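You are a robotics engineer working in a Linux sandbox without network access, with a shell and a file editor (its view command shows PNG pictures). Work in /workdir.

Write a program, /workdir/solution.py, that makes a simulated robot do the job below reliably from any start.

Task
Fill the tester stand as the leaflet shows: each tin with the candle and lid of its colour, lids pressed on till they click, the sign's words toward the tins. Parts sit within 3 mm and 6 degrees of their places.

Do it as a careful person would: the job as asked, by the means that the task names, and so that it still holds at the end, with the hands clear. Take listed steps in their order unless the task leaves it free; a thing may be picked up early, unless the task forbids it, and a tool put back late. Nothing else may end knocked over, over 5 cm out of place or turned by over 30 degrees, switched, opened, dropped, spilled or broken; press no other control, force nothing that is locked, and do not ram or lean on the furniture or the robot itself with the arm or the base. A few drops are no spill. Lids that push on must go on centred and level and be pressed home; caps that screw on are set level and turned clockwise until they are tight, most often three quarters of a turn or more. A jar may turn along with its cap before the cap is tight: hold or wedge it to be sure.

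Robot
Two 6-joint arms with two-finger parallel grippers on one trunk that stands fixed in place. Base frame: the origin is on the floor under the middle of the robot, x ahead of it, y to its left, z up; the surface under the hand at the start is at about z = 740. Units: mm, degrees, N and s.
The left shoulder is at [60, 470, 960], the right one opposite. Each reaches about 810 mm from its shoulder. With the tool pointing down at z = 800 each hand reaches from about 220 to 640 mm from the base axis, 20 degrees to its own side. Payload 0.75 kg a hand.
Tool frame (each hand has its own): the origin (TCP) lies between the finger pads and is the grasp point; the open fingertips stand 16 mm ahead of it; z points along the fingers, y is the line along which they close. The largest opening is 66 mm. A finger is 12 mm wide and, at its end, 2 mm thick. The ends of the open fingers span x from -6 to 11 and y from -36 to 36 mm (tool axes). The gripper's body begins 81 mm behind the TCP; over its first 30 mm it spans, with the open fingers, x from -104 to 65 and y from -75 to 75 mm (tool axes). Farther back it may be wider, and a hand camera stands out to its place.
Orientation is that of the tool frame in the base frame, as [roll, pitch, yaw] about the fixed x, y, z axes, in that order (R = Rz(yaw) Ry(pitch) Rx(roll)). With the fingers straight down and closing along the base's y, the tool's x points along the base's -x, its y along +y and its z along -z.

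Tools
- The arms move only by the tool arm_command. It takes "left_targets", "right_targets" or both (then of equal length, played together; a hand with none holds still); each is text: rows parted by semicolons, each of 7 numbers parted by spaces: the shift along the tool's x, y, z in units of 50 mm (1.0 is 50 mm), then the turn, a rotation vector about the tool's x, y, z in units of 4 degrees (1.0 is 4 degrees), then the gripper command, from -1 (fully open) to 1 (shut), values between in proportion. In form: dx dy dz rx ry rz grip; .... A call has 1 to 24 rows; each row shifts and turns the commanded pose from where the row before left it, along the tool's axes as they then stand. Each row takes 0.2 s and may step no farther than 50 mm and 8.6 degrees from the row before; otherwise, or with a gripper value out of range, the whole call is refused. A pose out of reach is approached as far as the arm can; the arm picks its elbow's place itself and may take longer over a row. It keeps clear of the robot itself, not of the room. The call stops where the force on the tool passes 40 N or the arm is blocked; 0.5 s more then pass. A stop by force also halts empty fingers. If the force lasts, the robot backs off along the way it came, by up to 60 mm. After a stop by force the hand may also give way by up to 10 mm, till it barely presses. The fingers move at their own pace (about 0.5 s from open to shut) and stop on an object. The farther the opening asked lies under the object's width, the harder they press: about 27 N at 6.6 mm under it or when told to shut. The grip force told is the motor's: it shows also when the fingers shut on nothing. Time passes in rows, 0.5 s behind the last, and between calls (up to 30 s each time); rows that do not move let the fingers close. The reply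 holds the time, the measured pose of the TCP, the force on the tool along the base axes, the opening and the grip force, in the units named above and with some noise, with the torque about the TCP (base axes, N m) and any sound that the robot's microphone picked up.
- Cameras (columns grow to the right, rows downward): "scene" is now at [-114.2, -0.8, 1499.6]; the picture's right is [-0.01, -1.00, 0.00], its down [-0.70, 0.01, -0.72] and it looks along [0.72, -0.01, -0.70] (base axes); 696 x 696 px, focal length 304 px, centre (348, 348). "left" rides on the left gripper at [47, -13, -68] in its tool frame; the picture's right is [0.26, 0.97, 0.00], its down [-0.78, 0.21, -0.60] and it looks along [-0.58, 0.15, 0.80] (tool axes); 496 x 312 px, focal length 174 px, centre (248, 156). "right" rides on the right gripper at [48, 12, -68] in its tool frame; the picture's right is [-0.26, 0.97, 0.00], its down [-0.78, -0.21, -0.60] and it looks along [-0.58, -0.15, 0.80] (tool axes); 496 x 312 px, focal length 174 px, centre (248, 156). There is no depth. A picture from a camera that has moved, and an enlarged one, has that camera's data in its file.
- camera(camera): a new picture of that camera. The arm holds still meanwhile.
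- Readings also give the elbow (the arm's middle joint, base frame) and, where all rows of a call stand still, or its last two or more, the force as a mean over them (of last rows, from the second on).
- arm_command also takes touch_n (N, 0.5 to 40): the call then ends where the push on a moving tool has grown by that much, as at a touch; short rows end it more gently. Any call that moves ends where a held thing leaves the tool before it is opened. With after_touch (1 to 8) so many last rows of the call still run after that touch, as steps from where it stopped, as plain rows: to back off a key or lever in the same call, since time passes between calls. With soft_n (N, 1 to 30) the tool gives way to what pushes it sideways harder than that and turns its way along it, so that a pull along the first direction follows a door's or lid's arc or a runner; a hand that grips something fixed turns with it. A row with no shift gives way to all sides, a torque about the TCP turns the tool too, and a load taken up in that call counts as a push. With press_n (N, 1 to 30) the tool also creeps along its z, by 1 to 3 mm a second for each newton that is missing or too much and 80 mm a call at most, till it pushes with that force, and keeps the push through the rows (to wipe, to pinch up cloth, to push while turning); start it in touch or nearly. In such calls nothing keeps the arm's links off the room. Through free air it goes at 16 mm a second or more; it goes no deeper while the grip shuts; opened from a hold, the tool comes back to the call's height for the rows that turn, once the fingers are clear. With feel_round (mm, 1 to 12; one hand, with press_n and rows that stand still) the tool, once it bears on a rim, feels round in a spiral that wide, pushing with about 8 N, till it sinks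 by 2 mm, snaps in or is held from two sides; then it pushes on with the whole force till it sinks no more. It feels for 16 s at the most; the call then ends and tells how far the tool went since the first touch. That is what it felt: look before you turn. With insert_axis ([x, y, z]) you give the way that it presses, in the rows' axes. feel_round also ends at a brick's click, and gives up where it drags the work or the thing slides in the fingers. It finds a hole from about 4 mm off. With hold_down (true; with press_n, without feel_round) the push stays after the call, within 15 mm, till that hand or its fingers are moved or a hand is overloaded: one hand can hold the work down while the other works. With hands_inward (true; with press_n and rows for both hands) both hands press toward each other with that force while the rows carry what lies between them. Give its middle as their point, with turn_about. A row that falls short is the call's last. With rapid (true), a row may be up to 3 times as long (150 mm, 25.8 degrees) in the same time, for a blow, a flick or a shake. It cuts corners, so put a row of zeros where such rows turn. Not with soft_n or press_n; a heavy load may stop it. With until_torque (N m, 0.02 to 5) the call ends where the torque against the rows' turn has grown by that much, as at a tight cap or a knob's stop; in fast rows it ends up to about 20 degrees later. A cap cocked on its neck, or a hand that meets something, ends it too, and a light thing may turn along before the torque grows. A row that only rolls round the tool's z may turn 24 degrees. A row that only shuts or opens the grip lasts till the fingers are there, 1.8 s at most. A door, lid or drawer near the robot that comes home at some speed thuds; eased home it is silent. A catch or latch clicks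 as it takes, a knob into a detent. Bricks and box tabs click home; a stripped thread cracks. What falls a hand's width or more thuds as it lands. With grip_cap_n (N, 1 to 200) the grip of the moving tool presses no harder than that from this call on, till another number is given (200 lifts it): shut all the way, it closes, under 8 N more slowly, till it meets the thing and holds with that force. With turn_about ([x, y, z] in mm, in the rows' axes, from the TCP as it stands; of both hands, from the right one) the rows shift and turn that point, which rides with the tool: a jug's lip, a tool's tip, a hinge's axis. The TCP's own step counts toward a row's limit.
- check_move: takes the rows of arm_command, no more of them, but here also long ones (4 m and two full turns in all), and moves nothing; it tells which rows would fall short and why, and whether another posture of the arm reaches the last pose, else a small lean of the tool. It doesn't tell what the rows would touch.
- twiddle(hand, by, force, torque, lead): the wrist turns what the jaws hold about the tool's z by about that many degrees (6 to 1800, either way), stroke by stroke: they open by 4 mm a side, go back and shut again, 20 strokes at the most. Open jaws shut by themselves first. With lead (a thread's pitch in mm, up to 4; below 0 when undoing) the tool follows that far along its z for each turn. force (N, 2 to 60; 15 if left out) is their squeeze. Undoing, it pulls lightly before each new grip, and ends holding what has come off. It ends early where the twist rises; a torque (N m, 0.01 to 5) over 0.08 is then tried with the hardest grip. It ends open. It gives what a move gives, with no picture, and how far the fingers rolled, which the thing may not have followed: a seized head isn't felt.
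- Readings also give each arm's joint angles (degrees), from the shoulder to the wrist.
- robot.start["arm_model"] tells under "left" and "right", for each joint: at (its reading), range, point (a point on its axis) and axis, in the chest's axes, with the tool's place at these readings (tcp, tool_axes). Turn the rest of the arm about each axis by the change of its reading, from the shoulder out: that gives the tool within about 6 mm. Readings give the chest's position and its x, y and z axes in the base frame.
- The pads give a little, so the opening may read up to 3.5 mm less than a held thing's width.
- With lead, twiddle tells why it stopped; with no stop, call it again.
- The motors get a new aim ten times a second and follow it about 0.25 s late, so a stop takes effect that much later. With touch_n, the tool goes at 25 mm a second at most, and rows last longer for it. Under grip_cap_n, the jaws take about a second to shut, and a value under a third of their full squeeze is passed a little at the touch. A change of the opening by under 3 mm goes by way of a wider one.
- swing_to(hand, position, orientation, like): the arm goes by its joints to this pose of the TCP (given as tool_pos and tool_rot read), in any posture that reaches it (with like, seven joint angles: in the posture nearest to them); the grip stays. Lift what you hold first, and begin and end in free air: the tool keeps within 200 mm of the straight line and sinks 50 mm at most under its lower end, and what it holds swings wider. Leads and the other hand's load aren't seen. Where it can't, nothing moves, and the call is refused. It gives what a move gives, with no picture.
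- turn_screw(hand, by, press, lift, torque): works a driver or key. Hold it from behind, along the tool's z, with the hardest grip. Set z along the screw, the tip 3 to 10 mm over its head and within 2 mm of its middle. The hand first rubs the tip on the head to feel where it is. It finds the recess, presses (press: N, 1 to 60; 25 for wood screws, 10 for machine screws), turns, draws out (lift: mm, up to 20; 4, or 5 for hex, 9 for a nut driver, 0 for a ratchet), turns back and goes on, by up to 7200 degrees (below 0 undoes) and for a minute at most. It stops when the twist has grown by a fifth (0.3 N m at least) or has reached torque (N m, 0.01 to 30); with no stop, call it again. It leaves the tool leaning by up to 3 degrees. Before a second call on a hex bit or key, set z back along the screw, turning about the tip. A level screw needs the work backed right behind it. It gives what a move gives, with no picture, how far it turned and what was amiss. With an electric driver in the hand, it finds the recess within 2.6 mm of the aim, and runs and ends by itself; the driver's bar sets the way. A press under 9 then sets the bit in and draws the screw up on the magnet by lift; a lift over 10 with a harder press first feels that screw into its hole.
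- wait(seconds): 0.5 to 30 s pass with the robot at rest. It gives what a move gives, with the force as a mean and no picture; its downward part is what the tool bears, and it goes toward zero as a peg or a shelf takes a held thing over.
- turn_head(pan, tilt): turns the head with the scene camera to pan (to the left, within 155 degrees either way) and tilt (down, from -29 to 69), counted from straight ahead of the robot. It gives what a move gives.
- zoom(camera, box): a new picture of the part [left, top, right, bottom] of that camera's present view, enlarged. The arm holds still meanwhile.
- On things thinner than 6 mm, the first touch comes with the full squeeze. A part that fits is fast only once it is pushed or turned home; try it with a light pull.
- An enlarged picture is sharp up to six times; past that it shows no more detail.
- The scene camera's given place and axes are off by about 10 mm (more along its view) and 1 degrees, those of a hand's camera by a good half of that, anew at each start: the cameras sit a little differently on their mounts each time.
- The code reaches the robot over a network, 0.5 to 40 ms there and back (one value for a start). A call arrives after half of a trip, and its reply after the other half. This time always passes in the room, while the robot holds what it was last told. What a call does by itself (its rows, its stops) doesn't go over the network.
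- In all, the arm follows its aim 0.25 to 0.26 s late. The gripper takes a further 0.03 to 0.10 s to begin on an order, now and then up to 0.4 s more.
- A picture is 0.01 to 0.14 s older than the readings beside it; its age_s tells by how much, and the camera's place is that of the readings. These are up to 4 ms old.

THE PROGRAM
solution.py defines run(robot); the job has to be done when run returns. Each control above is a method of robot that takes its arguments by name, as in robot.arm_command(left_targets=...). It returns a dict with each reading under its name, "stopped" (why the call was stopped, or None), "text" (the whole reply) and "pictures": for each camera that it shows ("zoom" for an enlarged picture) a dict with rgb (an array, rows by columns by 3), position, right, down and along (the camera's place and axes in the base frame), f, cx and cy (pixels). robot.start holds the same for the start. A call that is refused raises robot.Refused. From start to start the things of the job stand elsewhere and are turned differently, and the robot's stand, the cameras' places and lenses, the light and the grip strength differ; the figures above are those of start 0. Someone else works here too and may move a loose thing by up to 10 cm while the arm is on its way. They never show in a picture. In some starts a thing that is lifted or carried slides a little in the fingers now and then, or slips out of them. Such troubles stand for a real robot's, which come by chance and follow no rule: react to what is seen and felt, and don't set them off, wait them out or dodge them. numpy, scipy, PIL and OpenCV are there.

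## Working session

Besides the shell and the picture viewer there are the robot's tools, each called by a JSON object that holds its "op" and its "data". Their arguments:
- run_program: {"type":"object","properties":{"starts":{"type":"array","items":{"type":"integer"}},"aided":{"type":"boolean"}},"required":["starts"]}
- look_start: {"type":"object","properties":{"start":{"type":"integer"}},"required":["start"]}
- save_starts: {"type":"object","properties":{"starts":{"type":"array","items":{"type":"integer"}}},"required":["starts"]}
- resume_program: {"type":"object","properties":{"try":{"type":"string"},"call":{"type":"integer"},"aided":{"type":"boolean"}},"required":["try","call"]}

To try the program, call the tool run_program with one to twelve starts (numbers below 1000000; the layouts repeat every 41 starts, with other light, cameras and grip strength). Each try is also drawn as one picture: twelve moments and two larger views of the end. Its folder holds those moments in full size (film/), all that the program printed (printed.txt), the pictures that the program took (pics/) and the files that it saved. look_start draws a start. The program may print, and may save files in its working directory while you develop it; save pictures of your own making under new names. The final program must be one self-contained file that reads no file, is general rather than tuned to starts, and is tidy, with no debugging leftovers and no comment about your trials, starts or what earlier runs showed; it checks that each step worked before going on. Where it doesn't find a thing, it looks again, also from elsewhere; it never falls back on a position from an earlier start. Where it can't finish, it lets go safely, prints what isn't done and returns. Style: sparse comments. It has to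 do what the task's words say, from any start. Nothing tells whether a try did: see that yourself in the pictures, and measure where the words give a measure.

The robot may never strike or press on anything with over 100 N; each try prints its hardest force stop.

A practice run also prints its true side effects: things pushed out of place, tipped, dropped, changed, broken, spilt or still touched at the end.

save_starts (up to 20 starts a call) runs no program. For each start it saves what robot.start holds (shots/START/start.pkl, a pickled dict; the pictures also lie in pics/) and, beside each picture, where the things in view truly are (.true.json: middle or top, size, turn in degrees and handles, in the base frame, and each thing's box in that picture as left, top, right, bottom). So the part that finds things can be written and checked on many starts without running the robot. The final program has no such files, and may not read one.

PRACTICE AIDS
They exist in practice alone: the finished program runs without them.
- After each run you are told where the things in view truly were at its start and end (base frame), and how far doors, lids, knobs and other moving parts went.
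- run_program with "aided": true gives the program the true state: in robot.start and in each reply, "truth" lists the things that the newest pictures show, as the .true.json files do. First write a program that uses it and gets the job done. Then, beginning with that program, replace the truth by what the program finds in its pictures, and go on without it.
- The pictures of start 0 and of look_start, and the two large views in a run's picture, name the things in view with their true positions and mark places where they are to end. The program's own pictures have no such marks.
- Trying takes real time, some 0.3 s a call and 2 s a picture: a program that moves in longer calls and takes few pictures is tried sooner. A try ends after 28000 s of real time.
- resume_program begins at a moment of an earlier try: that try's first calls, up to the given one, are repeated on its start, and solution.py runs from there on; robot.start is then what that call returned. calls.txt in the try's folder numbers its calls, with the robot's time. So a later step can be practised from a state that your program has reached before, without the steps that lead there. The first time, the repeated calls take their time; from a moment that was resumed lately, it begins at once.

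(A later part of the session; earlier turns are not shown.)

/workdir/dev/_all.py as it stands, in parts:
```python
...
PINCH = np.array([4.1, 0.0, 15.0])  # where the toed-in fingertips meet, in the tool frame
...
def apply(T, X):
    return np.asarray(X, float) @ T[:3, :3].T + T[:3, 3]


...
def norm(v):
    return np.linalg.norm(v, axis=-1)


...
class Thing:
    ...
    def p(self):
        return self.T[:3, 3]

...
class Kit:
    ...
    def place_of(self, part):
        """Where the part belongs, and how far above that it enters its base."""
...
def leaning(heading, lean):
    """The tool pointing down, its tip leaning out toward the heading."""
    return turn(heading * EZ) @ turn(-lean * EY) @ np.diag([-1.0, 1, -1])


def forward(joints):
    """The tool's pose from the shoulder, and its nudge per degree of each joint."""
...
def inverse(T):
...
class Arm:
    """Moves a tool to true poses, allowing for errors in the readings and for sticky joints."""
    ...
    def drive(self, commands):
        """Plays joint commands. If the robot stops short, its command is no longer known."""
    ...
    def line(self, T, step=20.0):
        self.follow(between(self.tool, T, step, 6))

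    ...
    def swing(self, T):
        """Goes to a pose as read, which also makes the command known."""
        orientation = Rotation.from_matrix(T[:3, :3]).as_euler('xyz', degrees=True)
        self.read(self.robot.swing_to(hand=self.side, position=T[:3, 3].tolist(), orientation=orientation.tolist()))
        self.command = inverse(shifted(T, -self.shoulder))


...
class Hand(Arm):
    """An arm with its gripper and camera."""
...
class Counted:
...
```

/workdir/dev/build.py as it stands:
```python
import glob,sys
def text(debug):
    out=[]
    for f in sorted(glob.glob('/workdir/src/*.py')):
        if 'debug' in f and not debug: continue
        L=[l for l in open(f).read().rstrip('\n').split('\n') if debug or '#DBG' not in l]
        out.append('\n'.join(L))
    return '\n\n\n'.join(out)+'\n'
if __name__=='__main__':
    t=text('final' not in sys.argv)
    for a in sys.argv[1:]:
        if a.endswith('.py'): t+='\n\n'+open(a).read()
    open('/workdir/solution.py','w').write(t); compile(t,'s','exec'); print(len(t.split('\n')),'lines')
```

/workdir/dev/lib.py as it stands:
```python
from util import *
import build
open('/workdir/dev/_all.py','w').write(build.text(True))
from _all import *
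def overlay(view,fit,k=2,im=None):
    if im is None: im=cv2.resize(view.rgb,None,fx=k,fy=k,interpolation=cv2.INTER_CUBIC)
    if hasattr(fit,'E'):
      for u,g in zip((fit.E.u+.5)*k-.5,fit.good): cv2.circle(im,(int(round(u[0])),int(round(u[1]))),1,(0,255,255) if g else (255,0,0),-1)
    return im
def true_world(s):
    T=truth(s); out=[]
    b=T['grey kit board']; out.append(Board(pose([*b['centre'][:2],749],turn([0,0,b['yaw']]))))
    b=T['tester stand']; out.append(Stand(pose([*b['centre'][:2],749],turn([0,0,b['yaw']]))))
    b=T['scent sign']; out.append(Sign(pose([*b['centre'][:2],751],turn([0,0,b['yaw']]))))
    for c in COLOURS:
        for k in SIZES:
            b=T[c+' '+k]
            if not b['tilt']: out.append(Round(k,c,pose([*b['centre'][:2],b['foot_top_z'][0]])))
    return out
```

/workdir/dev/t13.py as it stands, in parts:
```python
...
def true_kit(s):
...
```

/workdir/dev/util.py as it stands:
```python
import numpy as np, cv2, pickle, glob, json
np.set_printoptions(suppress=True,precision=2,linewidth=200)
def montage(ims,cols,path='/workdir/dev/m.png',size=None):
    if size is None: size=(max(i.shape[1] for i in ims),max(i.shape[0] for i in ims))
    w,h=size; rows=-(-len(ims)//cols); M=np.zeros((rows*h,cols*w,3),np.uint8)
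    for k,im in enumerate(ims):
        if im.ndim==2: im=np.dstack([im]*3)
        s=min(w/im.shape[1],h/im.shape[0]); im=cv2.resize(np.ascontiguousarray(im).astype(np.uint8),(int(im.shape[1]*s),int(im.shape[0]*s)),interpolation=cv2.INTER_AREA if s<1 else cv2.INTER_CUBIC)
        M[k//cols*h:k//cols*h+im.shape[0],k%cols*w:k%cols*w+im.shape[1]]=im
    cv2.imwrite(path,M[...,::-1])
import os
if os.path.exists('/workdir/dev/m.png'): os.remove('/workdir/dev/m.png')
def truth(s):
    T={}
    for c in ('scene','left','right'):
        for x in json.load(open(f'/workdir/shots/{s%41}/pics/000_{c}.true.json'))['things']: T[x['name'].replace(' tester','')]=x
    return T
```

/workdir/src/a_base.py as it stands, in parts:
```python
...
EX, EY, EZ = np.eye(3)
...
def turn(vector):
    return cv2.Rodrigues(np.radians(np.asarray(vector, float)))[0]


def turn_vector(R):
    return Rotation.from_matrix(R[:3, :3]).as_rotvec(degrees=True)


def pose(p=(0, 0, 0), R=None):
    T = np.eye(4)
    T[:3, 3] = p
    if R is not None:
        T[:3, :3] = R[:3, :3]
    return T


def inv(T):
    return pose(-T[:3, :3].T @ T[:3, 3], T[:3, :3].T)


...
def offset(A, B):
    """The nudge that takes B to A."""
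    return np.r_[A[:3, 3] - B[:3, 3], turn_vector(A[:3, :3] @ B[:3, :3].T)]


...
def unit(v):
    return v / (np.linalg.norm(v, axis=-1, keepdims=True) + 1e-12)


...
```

View /workdir/dev/m.png

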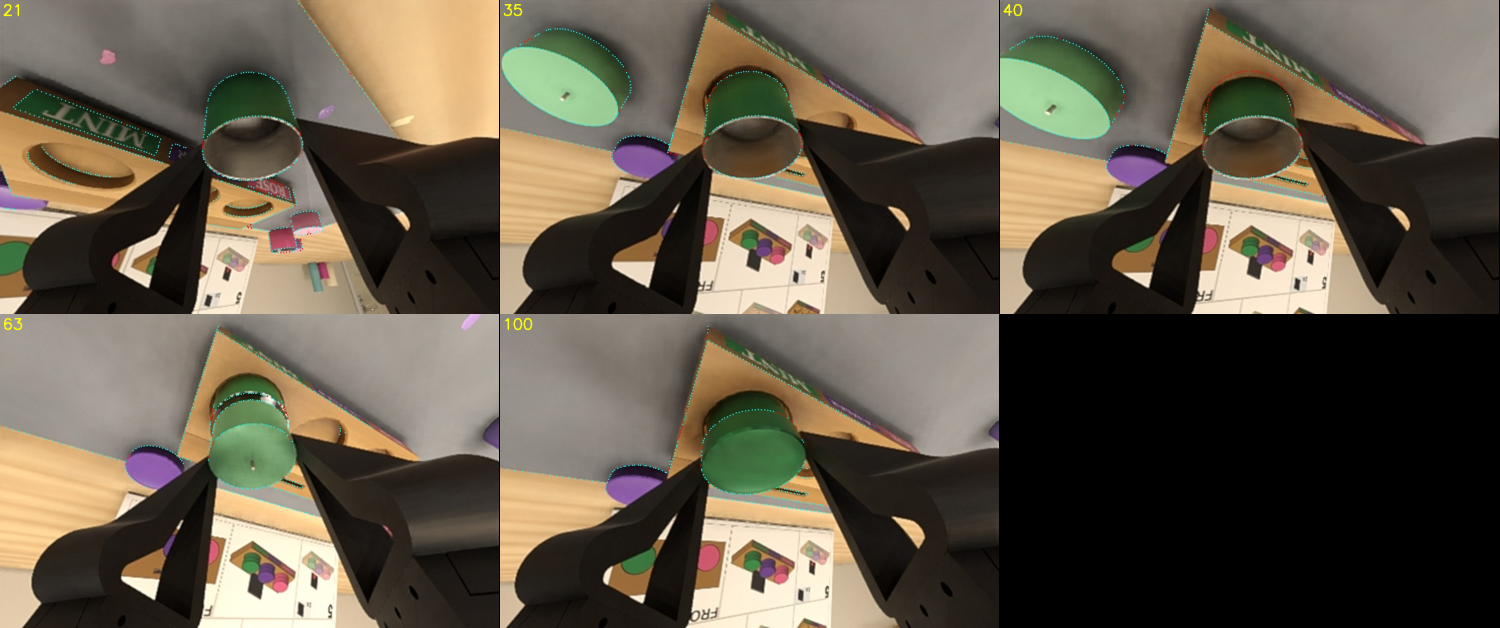

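```bash
cd /workdir/dev; cat > p_arm2.py <<'E'
def run(robot):
    robot=Counted(robot)
    a=Arm(robot,'right'); LOG=[]
    a.swing(pose([450,-200,900],leaning(20,17)))
    def rec(tag): LOG.append((tag,a.command.copy(),a.joints.copy(),a.force,a.reply['right_moment'],a.reply['right_tool_rot']))
    for k,(ax,st,n) in enumerate(((EZ,.1,45),(EY,.1,45),(EX,.1,45),(EY,-.7,20))):
        for i in range(n):
            a.drive([inverse(forward(a.command)[0]@pose(R=turn(ax*st)))]); rec(k)
    pickle.dump(LOG,open('log.pkl','wb'))
E
python3 build.py p_arm2.py
```

```text
1380 lines
```

{"op": "run_program", "data": {"starts": [5], "aided": true}}

```text
start 5: the program ran to its end; ended at 115 s after 156 calls; force stops 0; side effects: none; picture: runs/015_start5/film.png
truly, at the start (base frame, mm): tester stand middle [490.0, -20.0, 761.0], turned -90.0 degrees; pink tester tin middle [585.0, 229.0, 767.0], turned 81.0 degrees; pink tester candle middle [499.0, 193.0, 764.0], turned 52.0 degrees; purple tester tin middle [371.0, 163.0, 767.0], turned 121.0 degrees; purple tester candle middle [663.0, 367.0, 755.0], turned 90.0 degrees; green tester tin middle [389.0, -22.0, 767.0], turned 149.0 degrees; green tester candle middle [510.0, -183.0, 764.0], turned 162.0 degrees; scent sign middle [415.0, -188.0, 786.0], turned -90.0 degrees; pink tester lid middle [296.0, -60.0, 746.0], turned -90.0 degrees; purple tester lid middle [586.0, -142.0, 755.0], turned 81.0 degrees; green tester lid middle [613.0, -319.0, 751.0], turned -152.0 degrees; grey kit board middle [465.0, -20.0, 752.0], turned -90.0 degrees
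truly, at the end (base frame, mm): tester stand middle [490.0, -20.0, 761.0], turned -90.0 degrees; pink tester tin middle [585.0, 229.0, 767.0], turned 81.0 degrees; pink tester candle middle [499.0, 193.0, 764.0], turned 52.0 degrees; purple tester tin middle [371.0, 163.0, 767.0], turned 121.0 degrees; purple tester candle middle [663.0, 367.0, 755.0], turned 90.0 degrees; green tester tin middle [389.0, -22.0, 767.0], turned 149.0 degrees; green tester candle middle [510.0, -183.0, 764.0], turned 162.0 degrees; scent sign middle [415.0, -188.0, 786.0], turned -90.0 degrees; pink tester lid middle [296.0, -60.0, 746.0], turned -90.0 degrees; purple tester lid middle [586.0, -142.0, 755.0], turned 81.0 degrees; green tester lid middle [613.0, -319.0, 751.0], turned -152.0 degrees; grey kit board middle [465.0, -20.0, 752.0], turned -90.0 degrees; tester stand leaflet middle [762.0, 35.0, 873.0], turned -92.0 degrees
```

```bash
cd /workdir/dev; cat > t12.py <<'E'
from lib import *
L=pickle.load(open('../runs/015_start5/log.pkl','rb'))
C=np.array([l[1] for l in L]);Q=np.array([l[2] for l in L]); R=forward(C[0])[0][:3,:3]
E=np.array([offset(inv(forward(c)[0])@forward(q)[0],pose()) for q,c in zip(Q,C)]); E=np.c_[E,Q-C]
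im=np.full((840,1100,3),255,np.uint8)
for j in range(12):
    sc=10 if j<3 else 50
    cv2.line(im,(0,35+70*j),(1110,35+70*j),(200,200,200)); cv2.putText(im,'x y z rx ry rz q1 q2 q3 q4 q5 q6'.split()[j],(0,20+70*j),0,.5,(0,0,0))
    cv2.polylines(im,[np.c_[np.arange(len(E))*7,35+70*j-sc*(E[:,j]-E[:,j].mean())].astype(np.int32)],False,(255,0,0),1)
for k in range(4): cv2.line(im,(315*k,0),(315*k,960),(0,0,255))
montage([im],1)
E
python3 t12.py
```

```text
(no output)
```

View /workdir/dev/m.png

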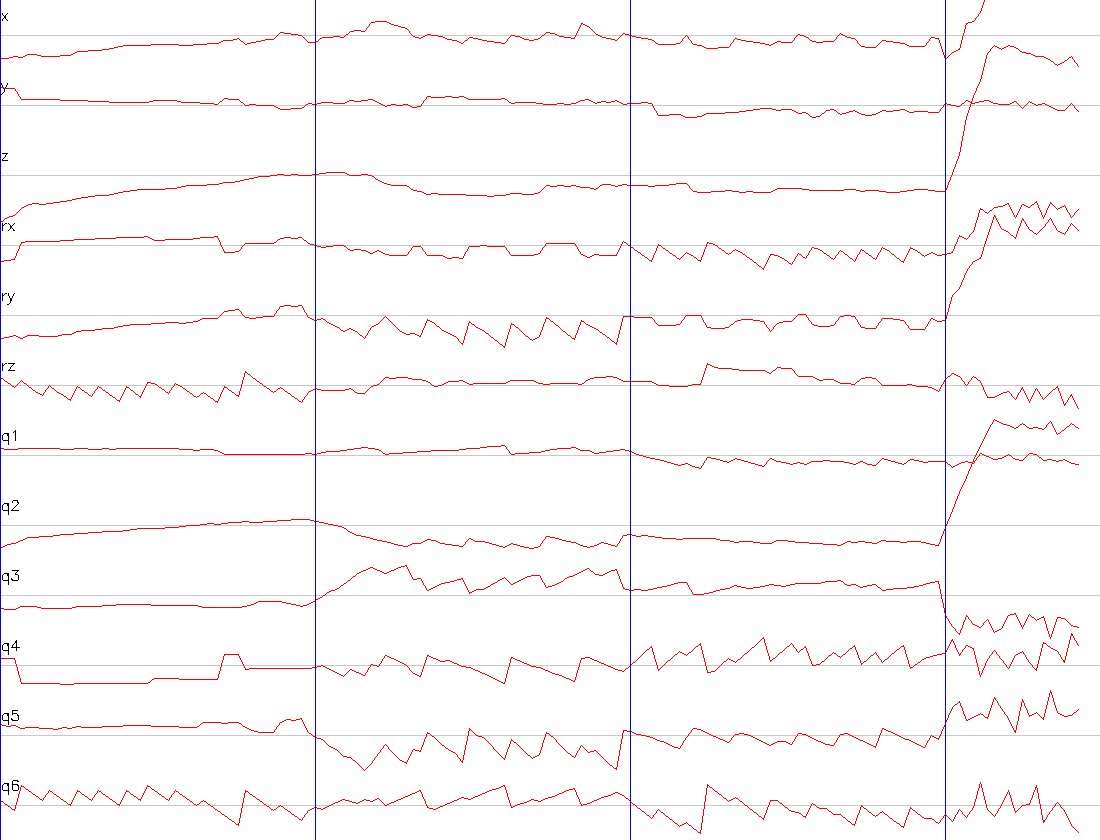

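```bash
cd /workdir/dev; cat > t12.py <<'E'
from lib import *
L=pickle.load(open('../runs/015_start5/log.pkl','rb'))[:135]
C=np.array([forward(l[1])[0][:3,:3] for l in L]);Q=np.array([forward(l[2])[0][:3,:3] for l in L])
def svd(R): U,_,V=np.linalg.svd(R); return U@V
def gs(R,i,j):
    a=unit(R[:,i]); b=unit(R[:,j]-a*(a@R[:,j])); M=np.zeros((3,3)); M[:,i]=a; M[:,j]=b; k=3-i-j; M[:,k]=np.cross(M[:,(k+1)%3],M[:,(k+2)%3]); return M
F={'none':lambda R:R,'svd':lambda R:svd(R.round(2)),'quat':lambda R:Rotation.from_quat(Rotation.from_matrix(R).as_quat().round(2)).as_matrix(),
'rotvec':lambda R:Rotation.from_rotvec(Rotation.from_matrix(R).as_rotvec().round(2)).as_matrix(),'euler':lambda R:Rotation.from_euler('xyz',Rotation.from_matrix(R).as_euler('xyz').round(2)).as_matrix()}
for i,j in itertools.permutations(range(3),2): F[f'gs{i}{j}']=lambda R,i=i,j=j:gs(R.round(2),i,j)
for n,f in F.items():
    e=np.array([turn_vector(f(c).T@q) for c,q in zip(C,Q)]); print(n,np.diff(e,axis=0).std(0).round(3))
print(np.array([l[5] for l in L[:90]]).T.tolist())
E
python3 t12.py | sed 's/, / /g'
```

```text
none [0.11 0.13 0.11]
svd [0.14 0.17 0.14]
quat [0.21 0.22 0.22]
rotvec [0.14 0.21 0.16]
euler [0.18 0.2  0.18]
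gs01 [0.18 0.18 0.17]
gs02 [0.17 0.18 0.17]
gs10 [0.18 0.18 0.17]
gs12 [0.18 0.21 0.17]
gs20 [0.17 0.21 0.17]
gs21 [0.17 0.21 0.17]
[[180.0 180.0 180.0 -179.8 -179.8 -179.7 -179.7 -179.8 -179.8 -179.8 -179.8 -179.9 -179.9 -179.9 180.0 180.0 180.0 180.0 179.9 179.9 179.9 179.8 179.7 179.7 179.7 179.7 179.7 179.7 179.7 179.6 179.6 179.6 179.2 179.2 179.2 179.2 179.2 179.2 179.2 179.2 179.2 179.3 179.3 179.2 179.0 179.0 179.0 179.0 179.0 179.0 178.9 178.9 178.9 178.8 178.9 178.8 178.8 178.8 178.7 179.0 179.0 178.7 178.7 178.7 178.7 178.7 178.7 179.0 179.0 179.0 179.0 179.0 179.0 178.8 178.8 178.7 178.7 178.8 179.0 179.0 179.0 179.0 179.0 178.8 178.8 178.8 178.8 178.8 178.8 179.0] [16.6 16.6 16.6 16.6 16.5 16.5 16.5 16.5 16.5 16.5 16.5 16.5 16.4 16.4 16.4 16.4 16.4 16.4 16.4 16.4 16.3 16.3 16.3 16.3 16.3 16.3 16.3 16.3 16.2 16.2 16.2 16.2 16.0 16.0 16.0 16.2 16.2 16.1 16.1 16.1 15.9 15.9 15.9 15.9 16.1 16.1 16.0 15.9 15.9 15.9 15.8 15.7 15.7 15.5 15.3 15.1 15.1 15.1 15.1 14.9 14.9 14.5 14.4 14.5 14.5 14.5 14.5 13.9 13.9 13.9 13.9 13.9 13.9 13.4 13.4 13.4 13.4 13.2 12.8 12.8 12.8 12.8 12.8 12.3 12.3 12.3 12.3 12.3 12.3 11.6] [-160.0 -160.0 -160.0 -160.3 -160.3 -160.3 -160.3 -160.6 -160.6 -160.7 -160.7 -161.0 -161.0 -161.0 -161.4 -161.4 -161.4 -161.4 -161.7 -161.7 -161.7 -162.1 -162.2 -162.2 -162.2 -162.5 -162.5 -162.5 -162.5 -162.8 -162.8 -162.8 -163.2 -163.2 -163.2 -163.8 -163.7 -163.7 -163.7 -163.7 -164.0 -164.0 -164.0 -164.0 -164.3 -164.3 -164.3 -164.3 -164.4 -164.4 -164.4 -164.4 -164.4 -164.4 -164.5 -164.5 -164.5 -164.5 -164.5 -164.5 -164.5 -164.5 -164.5 -164.5 -164.5 -164.5 -164.5 -164.4 -164.4 -164.4 -164.5 -164.5 -164.5 -164.4 -164.4 -164.5 -164.5 -164.4 -164.4 -164.4 -164.4 -164.4 -164.4 -164.4 -164.5 -164.5 -164.5 -164.5 -164.5 -164.5]]
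```

```bash
cd /workdir/dev; cat > t12.py <<'E'
from lib import *
L=pickle.load(open('../runs/015_start5/log.pkl','rb'))[:135]
C=np.array([forward(l[1])[0][:3,:3] for l in L]);Q=np.array([forward(l[2])[0][:3,:3] for l in L])
def svd(R): U,_,V=np.linalg.svd(R); return U@V
def gs(R,i,j):
    a=unit(R[...,i]); b=unit(R[...,j]-a*(a*R[...,j]).sum(1,keepdims=True)); M=np.zeros_like(R); M[...,i]=a; M[...,j]=b; k=3-i-j; M[...,k]=np.cross(M[...,(k+1)%3],M[...,(k+2)%3]); return M
F={'svd':lambda R:svd(R.round(2)),'quat':lambda R:Rotation.from_quat(Rotation.from_matrix(R).as_quat().round(2)).as_matrix(),
'rotvec':lambda R:Rotation.from_rotvec(Rotation.from_matrix(R).as_rotvec().round(2)).as_matrix(),'gs20':lambda R:gs(R.round(2),2,0),'gs01':lambda R:gs(R.round(2),0,1)}
for n,f in F.items():
    best=[]
    for x in np.random.uniform(-.7,.7,(4000,3)):
        M=np.swapaxes(f(turn(x)@C),1,2)@Q; e=np.degrees(np.c_[M[:,2,1],M[:,0,2],M[:,1,0]]); best.append((np.abs(np.diff(e,axis=0)).mean(),*x))
    best=np.array(sorted(best)); print(n,best[:3]*[10,1,1,1],np.median(best[:,0]))
E
python3 t12.py
```

```text
svd [[ 0.73 -0.6  -0.2  -0.13]
 [ 0.76 -0.35  0.47 -0.67]
 [ 0.76  0.37  0.17  0.19]] 0.08737789056278218
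quat [[ 0.84  0.04  0.09 -0.41]
 [ 0.85 -0.06  0.06  0.44]
 [ 0.85 -0.09  0.07  0.38]] 0.10150845198636124
rotvec [[ 0.72 -0.08  0.18  0.32]
 [ 0.74  0.39  0.14 -0.4 ]
 [ 0.75 -0.38 -0.4   0.7 ]] 0.09649155685285465
gs20 [[ 0.8  -0.55  0.2  -0.32]
 [ 0.81  0.54 -0.49  0.57]
 [ 0.81 -0.45  0.21 -0.37]] 0.09431484176305598
gs01 [[ 0.76 -0.6   0.41 -0.39]
 [ 0.77  0.39  0.06 -0.68]
 [ 0.77 -0.58 -0.27  0.2 ]] 0.09190620547258939
```

```bash
cd /workdir/dev; ls ../runs/014_start5/pics | head -30 | tr '\n' ' '; python3 - <<'E'
from util import *
ims=[]
for n in (21,25,63,94):
    im=cv2.imread(glob.glob(f'../runs/014_start5/v{n:04d}_*.jpg')[0])[...,::-1]; ims.append(im[110:380,370:640])
montage(ims,2,size=(600,600))
E
```

```text
000_left.json 000_left.png 000_right.json 000_right.png 000_scene.json 000_scene.png 003_scene.json 003_scene.png 004_zoom.json 004_zoom.png 007_right.json 007_right.png 009_right.json 009_right.png 012_right.json 012_right.png 014_right.json 014_right.png 016_right.json 016_right.png 022_right.json 022_right.png 024_right.json 024_right.png 027_right.json 027_right.png 029_right.json 029_right.png 031_right.json 031_right.png 
```

View /workdir/dev/m.png

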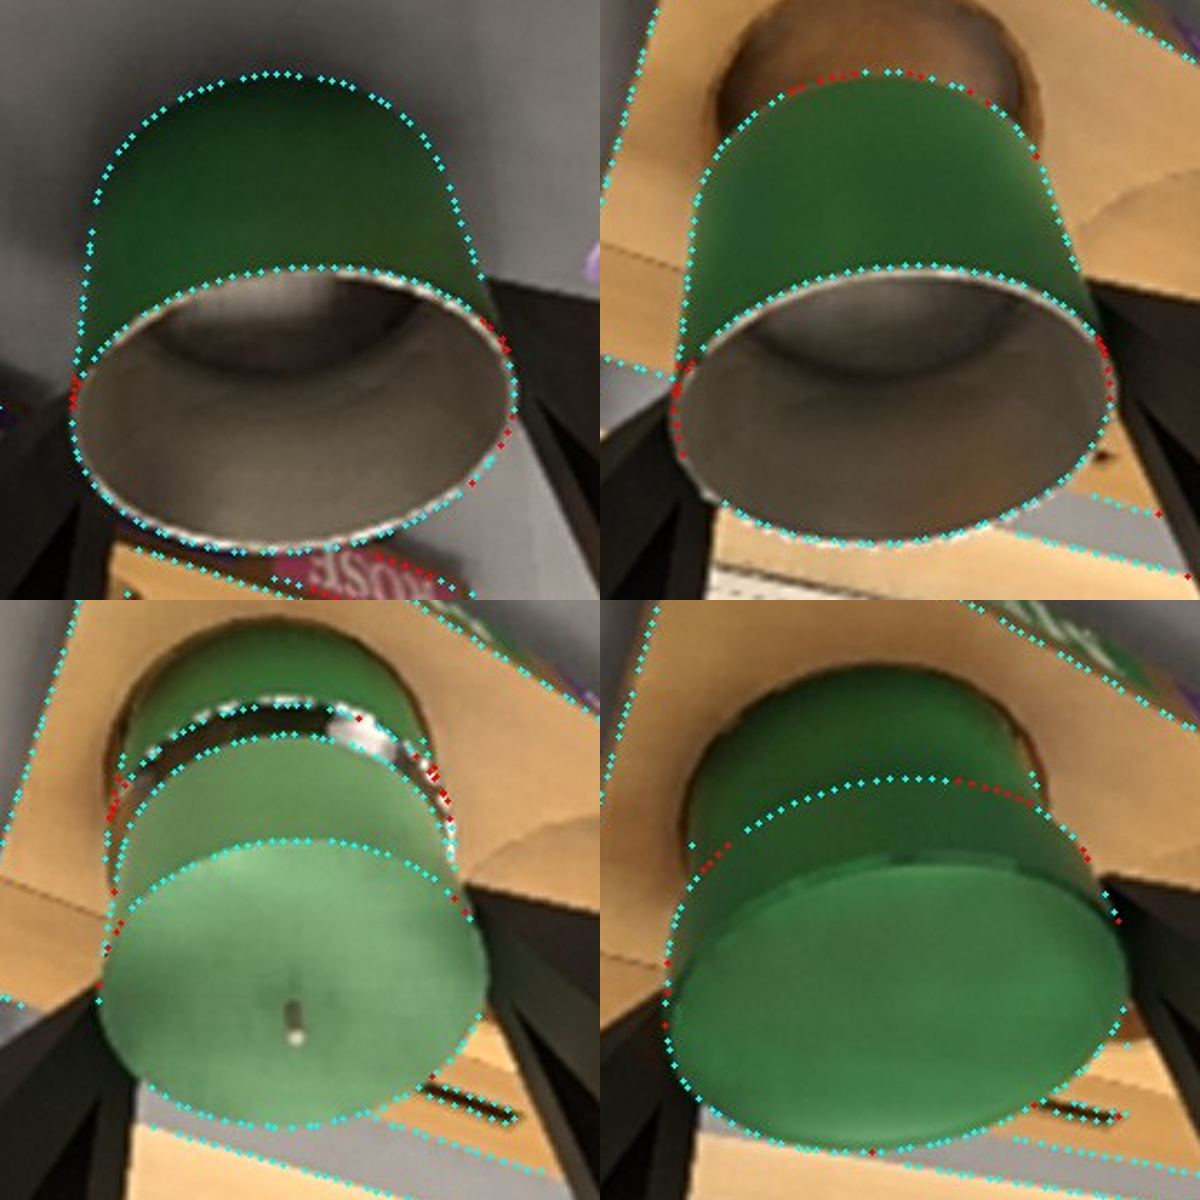

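```bash
cd /workdir/dev; cat > t14.py <<'E'
from t13 import *
import _all
H=[Hand(R,'left'),Hand(R,'right')]
for s,name in ((9,'pink tin'),(20,'green tin'),(10,'sign'),(20,'sign'),(24,'sign'),(29,'sign'),(3,'sign'),(2,'sign')):
    K=true_kit(s); p=[p for p in K.parts if p.name==name][0]; goal,_=K.place_of(p)
    print(s,name,p.p.round(),goal[:3,3].round(),'yaw',turn_vector(K.stand.T)[2].round(),[(round(norm((p.p-h.shoulder)[:2])),round(norm((goal[:3,3]-h.shoulder)[:2]))) for h in H],[(t.name,round(norm(t.p-p.p))) for t in K.parts if t is not p and norm(t.p-p.p)<110])
for e in (-52,-58,-64,-70): print(e,[round(norm(apply(forward(np.array([0,60,e,0,90-l-60-e,0]))[0],PINCH)[:2])) for l in (0,30,45,55)],apply(forward(np.array([0,67,e,0,90-50-67-e,0]))[0],PINCH)[2]+960)
E
python3 t14.py
```

```text
9 pink tin [603.  12. 747.] [430.  16. 761.] yaw 88.0 [(711, 586), (726, 610)] []
20 green tin [525. 263. 749.] [619.   3. 761.] yaw 21.0 [(509, 728), (868, 732)] [('pink candle', 103)]
10 sign [ 463. -166.  751.] [573.   2. 757.] yaw -90.0 [(753, 695), (505, 697)] []
20 sign [ 465. -138.  751.] [537.  26. 757.] yaw 21.0 [(731, 652), (524, 688)] [('pink lid', 73)]
24 sign [ 465. -138.  751.] [576.  30. 757.] yaw -90.0 [(731, 678), (524, 719)] [('pink lid', 103), ('purple lid', 87)]
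29 sign [ 415. -188.  751.] [482.  96. 757.] yaw -2.0 [(748, 564), (453, 706)] [('purple lid', 87), ('green lid', 90)]
3 sign [ 465. -188.  751.] [576. -20. 757.] yaw -90.0 [(773, 712), (494, 685)] [('green lid', 98)]
2 sign [ 415. -138.  751.] [526.  30. 757.] yaw -90.0 [(704, 641), (486, 684)] [('purple lid', 56), ('green lid', 88)]
-52 [583, 690, 736, 760] 803.5845674720578
-58 [585, 693, 738, 763] 834.2999414907448
-64 [585, 693, 738, 762] 865.5294941299309
-70 [581, 689, 734, 759] 896.9310678756971
```

```bash
cd /workdir; ls; ls src dev runs | head -100; wc -l src/*; cat src/a_base.py src/b_things.py
```

```text
dev
pics
runs
shots
solution.py
src
start0
dev:
_all.py
armdata.pkl
base0.py
build.py
fing.pkl
geo0.py
lib.py
log.sh
p_arm.py
p_arm2.py
p_scene.py
show.py
t1.py
t10.py
t11.py
t12.py
t13.py
t14.py
t2.py
t3.py
t4.py
t5.py
t6.py
t7.py
t8.py
t9.py
util.py

runs:
003_start0
004_start19
004_start2
004_start5
005_start19
006_start19
007_start19
008_start11
008_start13
008_start16
008_start23
008_start28
008_start7
009_start5
010_start5
011_start5
012_start5
013_start5
014_start5
015_start5

src:
a_base.py
b_things.py
c_vision.py
d_scene.py
e_kit.py
f_arm.py
g_hand.py
h_plan.py
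i_job.py
y_debug.py
  105 src/a_base.py
  232 src/b_things.py
  191 src/c_vision.py
  196 src/d_scene.py
   99 src/e_kit.py
  157 src/f_arm.py
  138 src/g_hand.py
   81 src/h_plan.py
  107 src/i_job.py
   44 src/y_debug.py
 1350 total
"""Fills the candle tester stand: tins, then candles, then lids, then the sign.

Poses are 4x4 matrices in mm. The kit's parts are tracked by fitting their edges to the pictures,
which also tells where each hand truly is.
"""
import itertools

import cv2
import numpy as np
from scipy.spatial.transform import Rotation

TABLE_Z = 740.0
BOARD_Z = 749.0
BOARD_HALF = np.array([310.0, 130.0])
COLOURS = ('pink', 'purple', 'green')  # left to right on the leaflet, slot at the back
SIZES = {'tin': (26.0, 36.0), 'candle': (23.5, 24.0), 'lid': (28.5, 12.0)}  # radius, height
SEAT_IN_TIN = {'candle': 1.0, 'lid': 25.0}
LID_FILLET = 1.5
STAND_HALF = (106.0, 50.0)
STAND_TOP = 24.0
CHAMFER = 1.5
POCKETS = {c: np.array([68.0 * (i - 1), -14.0]) for i, c in enumerate(COLOURS)}
POCKET_RADIUS = 26.6
POCKET_FLOOR = 12.0
SLOT_Y = 36.0
SLOT_HALF = (28.6, 2.3)
SLOT_FLOOR = 8.0
SIGN_HALF = (28.0, 2.0)
SIGN_HEIGHT = 70.0
FULL_GAP = 66.0
PINCH = np.array([4.1, 0.0, 15.0])  # where the toed-in fingertips meet, in the tool frame
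EX, EY, EZ = np.eye(3)


class Setback(Exception):
    """A step did not work out and may be tried again."""


def turn(vector):
    return cv2.Rodrigues(np.radians(np.asarray(vector, float)))[0]


def turn_vector(R):
    return Rotation.from_matrix(R[:3, :3]).as_rotvec(degrees=True)


def pose(p=(0, 0, 0), R=None):
    T = np.eye(4)
    T[:3, 3] = p
    if R is not None:
        T[:3, :3] = R[:3, :3]
    return T


def inv(T):
    return pose(-T[:3, :3].T @ T[:3, 3], T[:3, :3].T)


def apply(T, X):
    return np.asarray(X, float) @ T[:3, :3].T + T[:3, 3]


def shifted(T, d):
    return pose(T[:3, 3] + d, T)


def nudged(T, x):
    return pose(T[:3, 3] + x[:3], turn(x[3:]) @ T[:3, :3])


def offset(A, B):
    """The nudge that takes B to A."""
    return np.r_[A[:3, 3] - B[:3, 3], turn_vector(A[:3, :3] @ B[:3, :3].T)]


def norm(v):
    return np.linalg.norm(v, axis=-1)


def unit(v):
    return v / (np.linalg.norm(v, axis=-1, keepdims=True) + 1e-12)


def angle(a, b):
    return np.degrees(np.arccos(np.clip(unit(a) @ unit(b), -1, 1)))


def align(a, b):
    return turn(unit(np.cross(a, b)) * angle(a, b))


def wrap(degrees):
    return (degrees + 180) % 360 - 180


def spread(shift, twist, R=np.eye(3)):
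    """Covariance of a nudge, from its deviations along and about the axes R."""
    C = np.zeros((6, 6))
    for k, s in ((0, shift), (3, twist)):
        C[k:k + 3, k:k + 3] = R[:3, :3] @ np.diag(np.ones(3) * np.square(s)) @ R[:3, :3].T
    return C


def best_first(scored):
    return sorted(scored, key=lambda entry: -entry[0])
PINK, PURPLE, GREEN, WOOD, GREY, BLACK, ANY = range(7)
LOST, LOOSE, HELD, SEATED = 'lost', 'loose', 'held', 'seated'


def edge_rows(X, tangent, inward, material, outline=True, shade=0, weight=1.0):
    """Edge samples: point, step to the next one, direction to the inside, and the inside's look."""
    E = np.empty((len(X), 13))
    E[:, :3], E[:, 3:6], E[:, 6:9] = X, tangent, inward
    E[:, 9:] = material, outline, shade, weight
    return E


def segment(a, b, inward, material, step=1.5, **look):
    a, b = np.asarray(a, float), np.asarray(b, float)
    n = max(2, int(norm(b - a) / step))
    return edge_rows(a + (np.arange(n)[:, None] + 0.5) / n * (b - a), (b - a) / n, inward, material, **look)


def rectangle(centre, u, v, material, **look):
    centre = np.asarray(centre, float)
    return [segment(centre + a - b, centre + a + b, -unit(a), material, **look)
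            for a, b in ((u, v), (-u, v), (v, u), (-v, u))]


def spokes(n):
    a = np.arange(n) * 2 * np.pi / n
    return np.c_[np.cos(a), np.sin(a), np.zeros(n)]


RING = spokes(120)
RING_STEP = np.cross(EZ, RING) * 2 * np.pi / len(RING)


def box_edges(lo, hi, eye, material, creases=True, bottom=True):
    lo, hi = np.asarray(lo, float), np.asarray(hi, float)
    out = []
    for i, j in itertools.combinations(range(3), 2):
        for si, sj in itertools.product((-1, 1), repeat=2):
            a, b, inward, facing = lo.copy(), hi.copy(), np.zeros(3), 0
            for k, s in ((i, si), (j, sj)):
                a[k] = b[k] = hi[k] if s > 0 else lo[k]
                inward[k] = -s
                facing += s * (eye[k] - a[k]) > 0
            if (facing == 1 or (facing == 2 and creases)) and (bottom or inward[2] <= 0):
                out.append(segment(a, b, inward, material, outline=facing == 1))
    return out


def box_solid(lo, hi):
    """Convex solids are rows (n, d) of planes, with n.x + d < 0 inside."""
    return np.r_[np.c_[np.eye(3), -np.asarray(hi, float)], np.c_[-np.eye(3), lo]]


def hidden_by(solid, eye, X, margin):
    start = solid[:, :3] @ eye + solid[:, 3] - margin
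    rate = (X - eye) @ solid[:, :3].T
    rate[np.abs(rate) < 1e-9] = 1e-9
    t = -start / rate
    return np.where(rate < 0, t, 0).max(1) < np.where(rate > 0, t, 1).min(1).clip(max=1)


class Thing:
    kind = colour = state = None
    height = 0.0

    def __init__(self, T):
        self.T = T

    @property
    def p(self):
        return self.T[:3, 3]

    @property
    def axis(self):
        return self.T[:3, 2]

    @property
    def middle(self):
        return self.p + self.axis * self.height / 2

    @property
    def name(self):
        return f'{self.colour} {self.kind}' if self.colour else self.kind

    def distance(self, X):
        return (apply(inv(self.T), X) @ self.solid[:, :3].T + self.solid[:, 3]).max(-1)

    def hides(self, eye, X, margin=0.0):
        return hidden_by(self.solid, apply(inv(self.T), eye), apply(inv(self.T), X), margin)

    def painted(self, eye, X):
        """Which of the rays from eye to X meet the thing's own colour."""
        return self.hides(eye, X)


class Board(Thing):
    kind = 'board'
    solid = box_solid([*-BOARD_HALF, TABLE_Z - BOARD_Z], [*BOARD_HALF, 0])

    def edges(self, eye):
        return rectangle([0, 0, 0], BOARD_HALF[0] * EX, BOARD_HALF[1] * EY, GREY, step=4)


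class Round(Thing):
    """A tin, candle or lid; the origin is the middle of its underside."""

    def __init__(self, kind, colour, T):
        super().__init__(T)
        self.kind, self.colour = kind, colour
        self.radius, self.height = SIZES[kind]
        self.material = COLOURS.index(colour)
        self.solid = np.r_[np.c_[spokes(24), np.full(24, -self.radius)], [[0, 0, 1, -self.height], [0, 0, -1, 0]]]

    def painted(self, eye, X):
        hit = self.hides(eye, X)
        eye, X = apply(inv(self.T), eye), apply(inv(self.T), X)
        if self.kind == 'tin' and eye[2] > self.height:
            mouth = eye + (X - eye) * (self.height - eye[2]) / np.minimum(X[:, 2:] - eye[2], -1e-6)
            hit &= norm(mouth[:, :2]) > self.radius
        return hit

    def edges(self, eye):
        r, h, paint = self.radius, self.height, self.material
        near = RING @ eye > r
        top, step = r * RING + h * EZ, r * RING_STEP
        if self.kind == 'lid':
            core = top - LID_FILLET * (RING + EZ)
            ray = eye - core
            top = core + LID_FILLET * unit(np.abs(ray[:, 2:]) * RING + np.abs((ray * RING).sum(1))[:, None] * EZ)
        out = []
        for rim, up, facing in ((top, EZ, eye[2] > h), (r * RING, -EZ, eye[2] < 0)):
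            hollow = self.kind == ('tin' if up[2] > 0 else 'lid')
            if not facing:
                out.append(edge_rows(rim, step, -RING - up, paint)[near])
            elif hollow:
                out.append(edge_rows(rim - 0.3 * RING, step, -RING - up, ANY, outline=False, weight=0.4)[~near])
                out.append(edge_rows(rim, step, RING - up, paint)[near])
            else:
                out.append(edge_rows(rim, step, -RING - up, paint)[~near])
                if self.kind == 'candle':
                    out.append(edge_rows(rim, step, up - RING, paint, outline=False, shade=1)[near])
        if norm(eye[:2]) > r:
            for sign in (-1, 1):
                n = turn(sign * np.degrees(np.arccos(r / norm(eye[:2]))) * EZ) @ unit(eye * [1, 1, 0])
                out.append(segment(r * n + EZ, r * n + (h - 1.5) * EZ, -n, paint))
        return out


class Stand(Thing):
    kind = 'stand'
    corners = ([-STAND_HALF[0], -STAND_HALF[1], 2.0], [*STAND_HALF, STAND_TOP])
    solid = box_solid(*corners)

    def edges(self, eye):
        out = box_edges(*self.corners, eye, WOOD, bottom=False)
        lip = STAND_TOP - CHAMFER
        for paint, (x, y) in enumerate(POCKETS.values()):
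            ring, step = POCKET_RADIUS * RING + [x, y, 0], POCKET_RADIUS * RING_STEP
            far = (unit(eye - ring) * RING).sum(1) < -0.15
            out.append(edge_rows(ring + lip * EZ, step, -RING - EZ, WOOD, outline=False, shade=-1)[far])
            floor = ring + POCKET_FLOOR * EZ
            mouth = floor + (eye - floor) * (lip - POCKET_FLOOR) / max(eye[2] - POCKET_FLOOR, 1)
            seen = far & (norm(mouth[:, :2] - [x, y]) < POCKET_RADIUS - 2)
            out.append(edge_rows(floor, step, -RING - EZ, WOOD, outline=False, shade=1, weight=0.4)[seen])
            if eye[1] < -STAND_HALF[1] - 0.25 * norm(eye - [x, -STAND_HALF[1], 13]):
                out += rectangle([x, -STAND_HALF[1], 13], 30 * EX, 7.5 * EZ, paint, weight=0.4)
        centre = np.array([0, SLOT_Y, lip])
        for E in rectangle(centre, SLOT_HALF[0] * EX, SLOT_HALF[1] * EY, ANY, outline=False, shade=-1, weight=0.6):
            low = ((eye - E[:, :3]) * (E[:, 6:9] + EZ)).sum(1) < 0
            E[low, :3] += CHAMFER * (EZ - E[low, 6:9])
            if abs(eye[1] - SLOT_Y) < 2.5 * (eye[2] - STAND_TOP):
                out.append(E)
        return out


class Sign(Thing):
    """The origin is the middle of its lower edge; the words face along -y."""
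    kind = 'sign'
    material = BLACK
    radius, height = SIGN_HALF[0], SIGN_HEIGHT
    corners = ([-SIGN_HALF[0], -SIGN_HALF[1], 0], [*SIGN_HALF, SIGN_HEIGHT])
    solid = box_solid(*corners)

    def edges(self, eye):
        return box_edges(*self.corners, eye, BLACK, creases=False)


class Block(Thing):
    """Something that only hides things and is in the way."""
    kind = 'block'

    def __init__(self, T, solid):
        super().__init__(T)
        self.solid = solid

    def edges(self, eye):
        return []


def finger_section(back, gap, side):
    """A finger's corners that far behind its tip: inner and outer on the -x side, then on the +x side."""
    inner, outer = gap / 2 + 0.1 * back, gap / 2 + 1.95 + 0.437 * back
    lo = -0.74 - 0.361 * back
    xy = [(lo, inner), (lo, outer), (9.1 + 0.26 * back, inner), (8.98 + 0.202 * back, outer)]
    return np.array([(x, side * y, 16 - back) for x, y in xy])


def finger_blocks(T, gap):
    out = []
    for side in (-1, 1):
        wedge = np.array([[0, 0, 1, -16], [0, 0, -1, -45], [-1, 0, 0.361, -6.52], [1, 0, 0.25, -13.1],
                          [0, -side, -0.1, gap / 2 + 1.6], [0, side, 0.437, -gap / 2 - 8.94]])
        ys = sorted((side * (gap / 2 + 4), side * (gap / 2 + 38)))
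        out += [Block(T, wedge), Block(T, box_solid([-24, ys[0], -90], [31, ys[1], -37]))]
    return out


class Fingers(Thing):
    kind = 'fingers'

    def __init__(self, gap):
        super().__init__(pose())
        self.gap = gap

    def edges(self, eye):
        out = []
        for side in (-1, 1):
            tip, a, b, c = (finger_section(back, self.gap, side) for back in (0, 2, 36, 55))
            out += [segment(a[0], c[0], EX + side * EY, BLACK, shade=-1),
                    segment(tip[0] + EX, tip[2] - EX, side * EY - EZ, BLACK, step=1, shade=-1, weight=2),
                    segment(a[3], b[3], -EX - side * EY, BLACK, shade=-1)]
        return out
```

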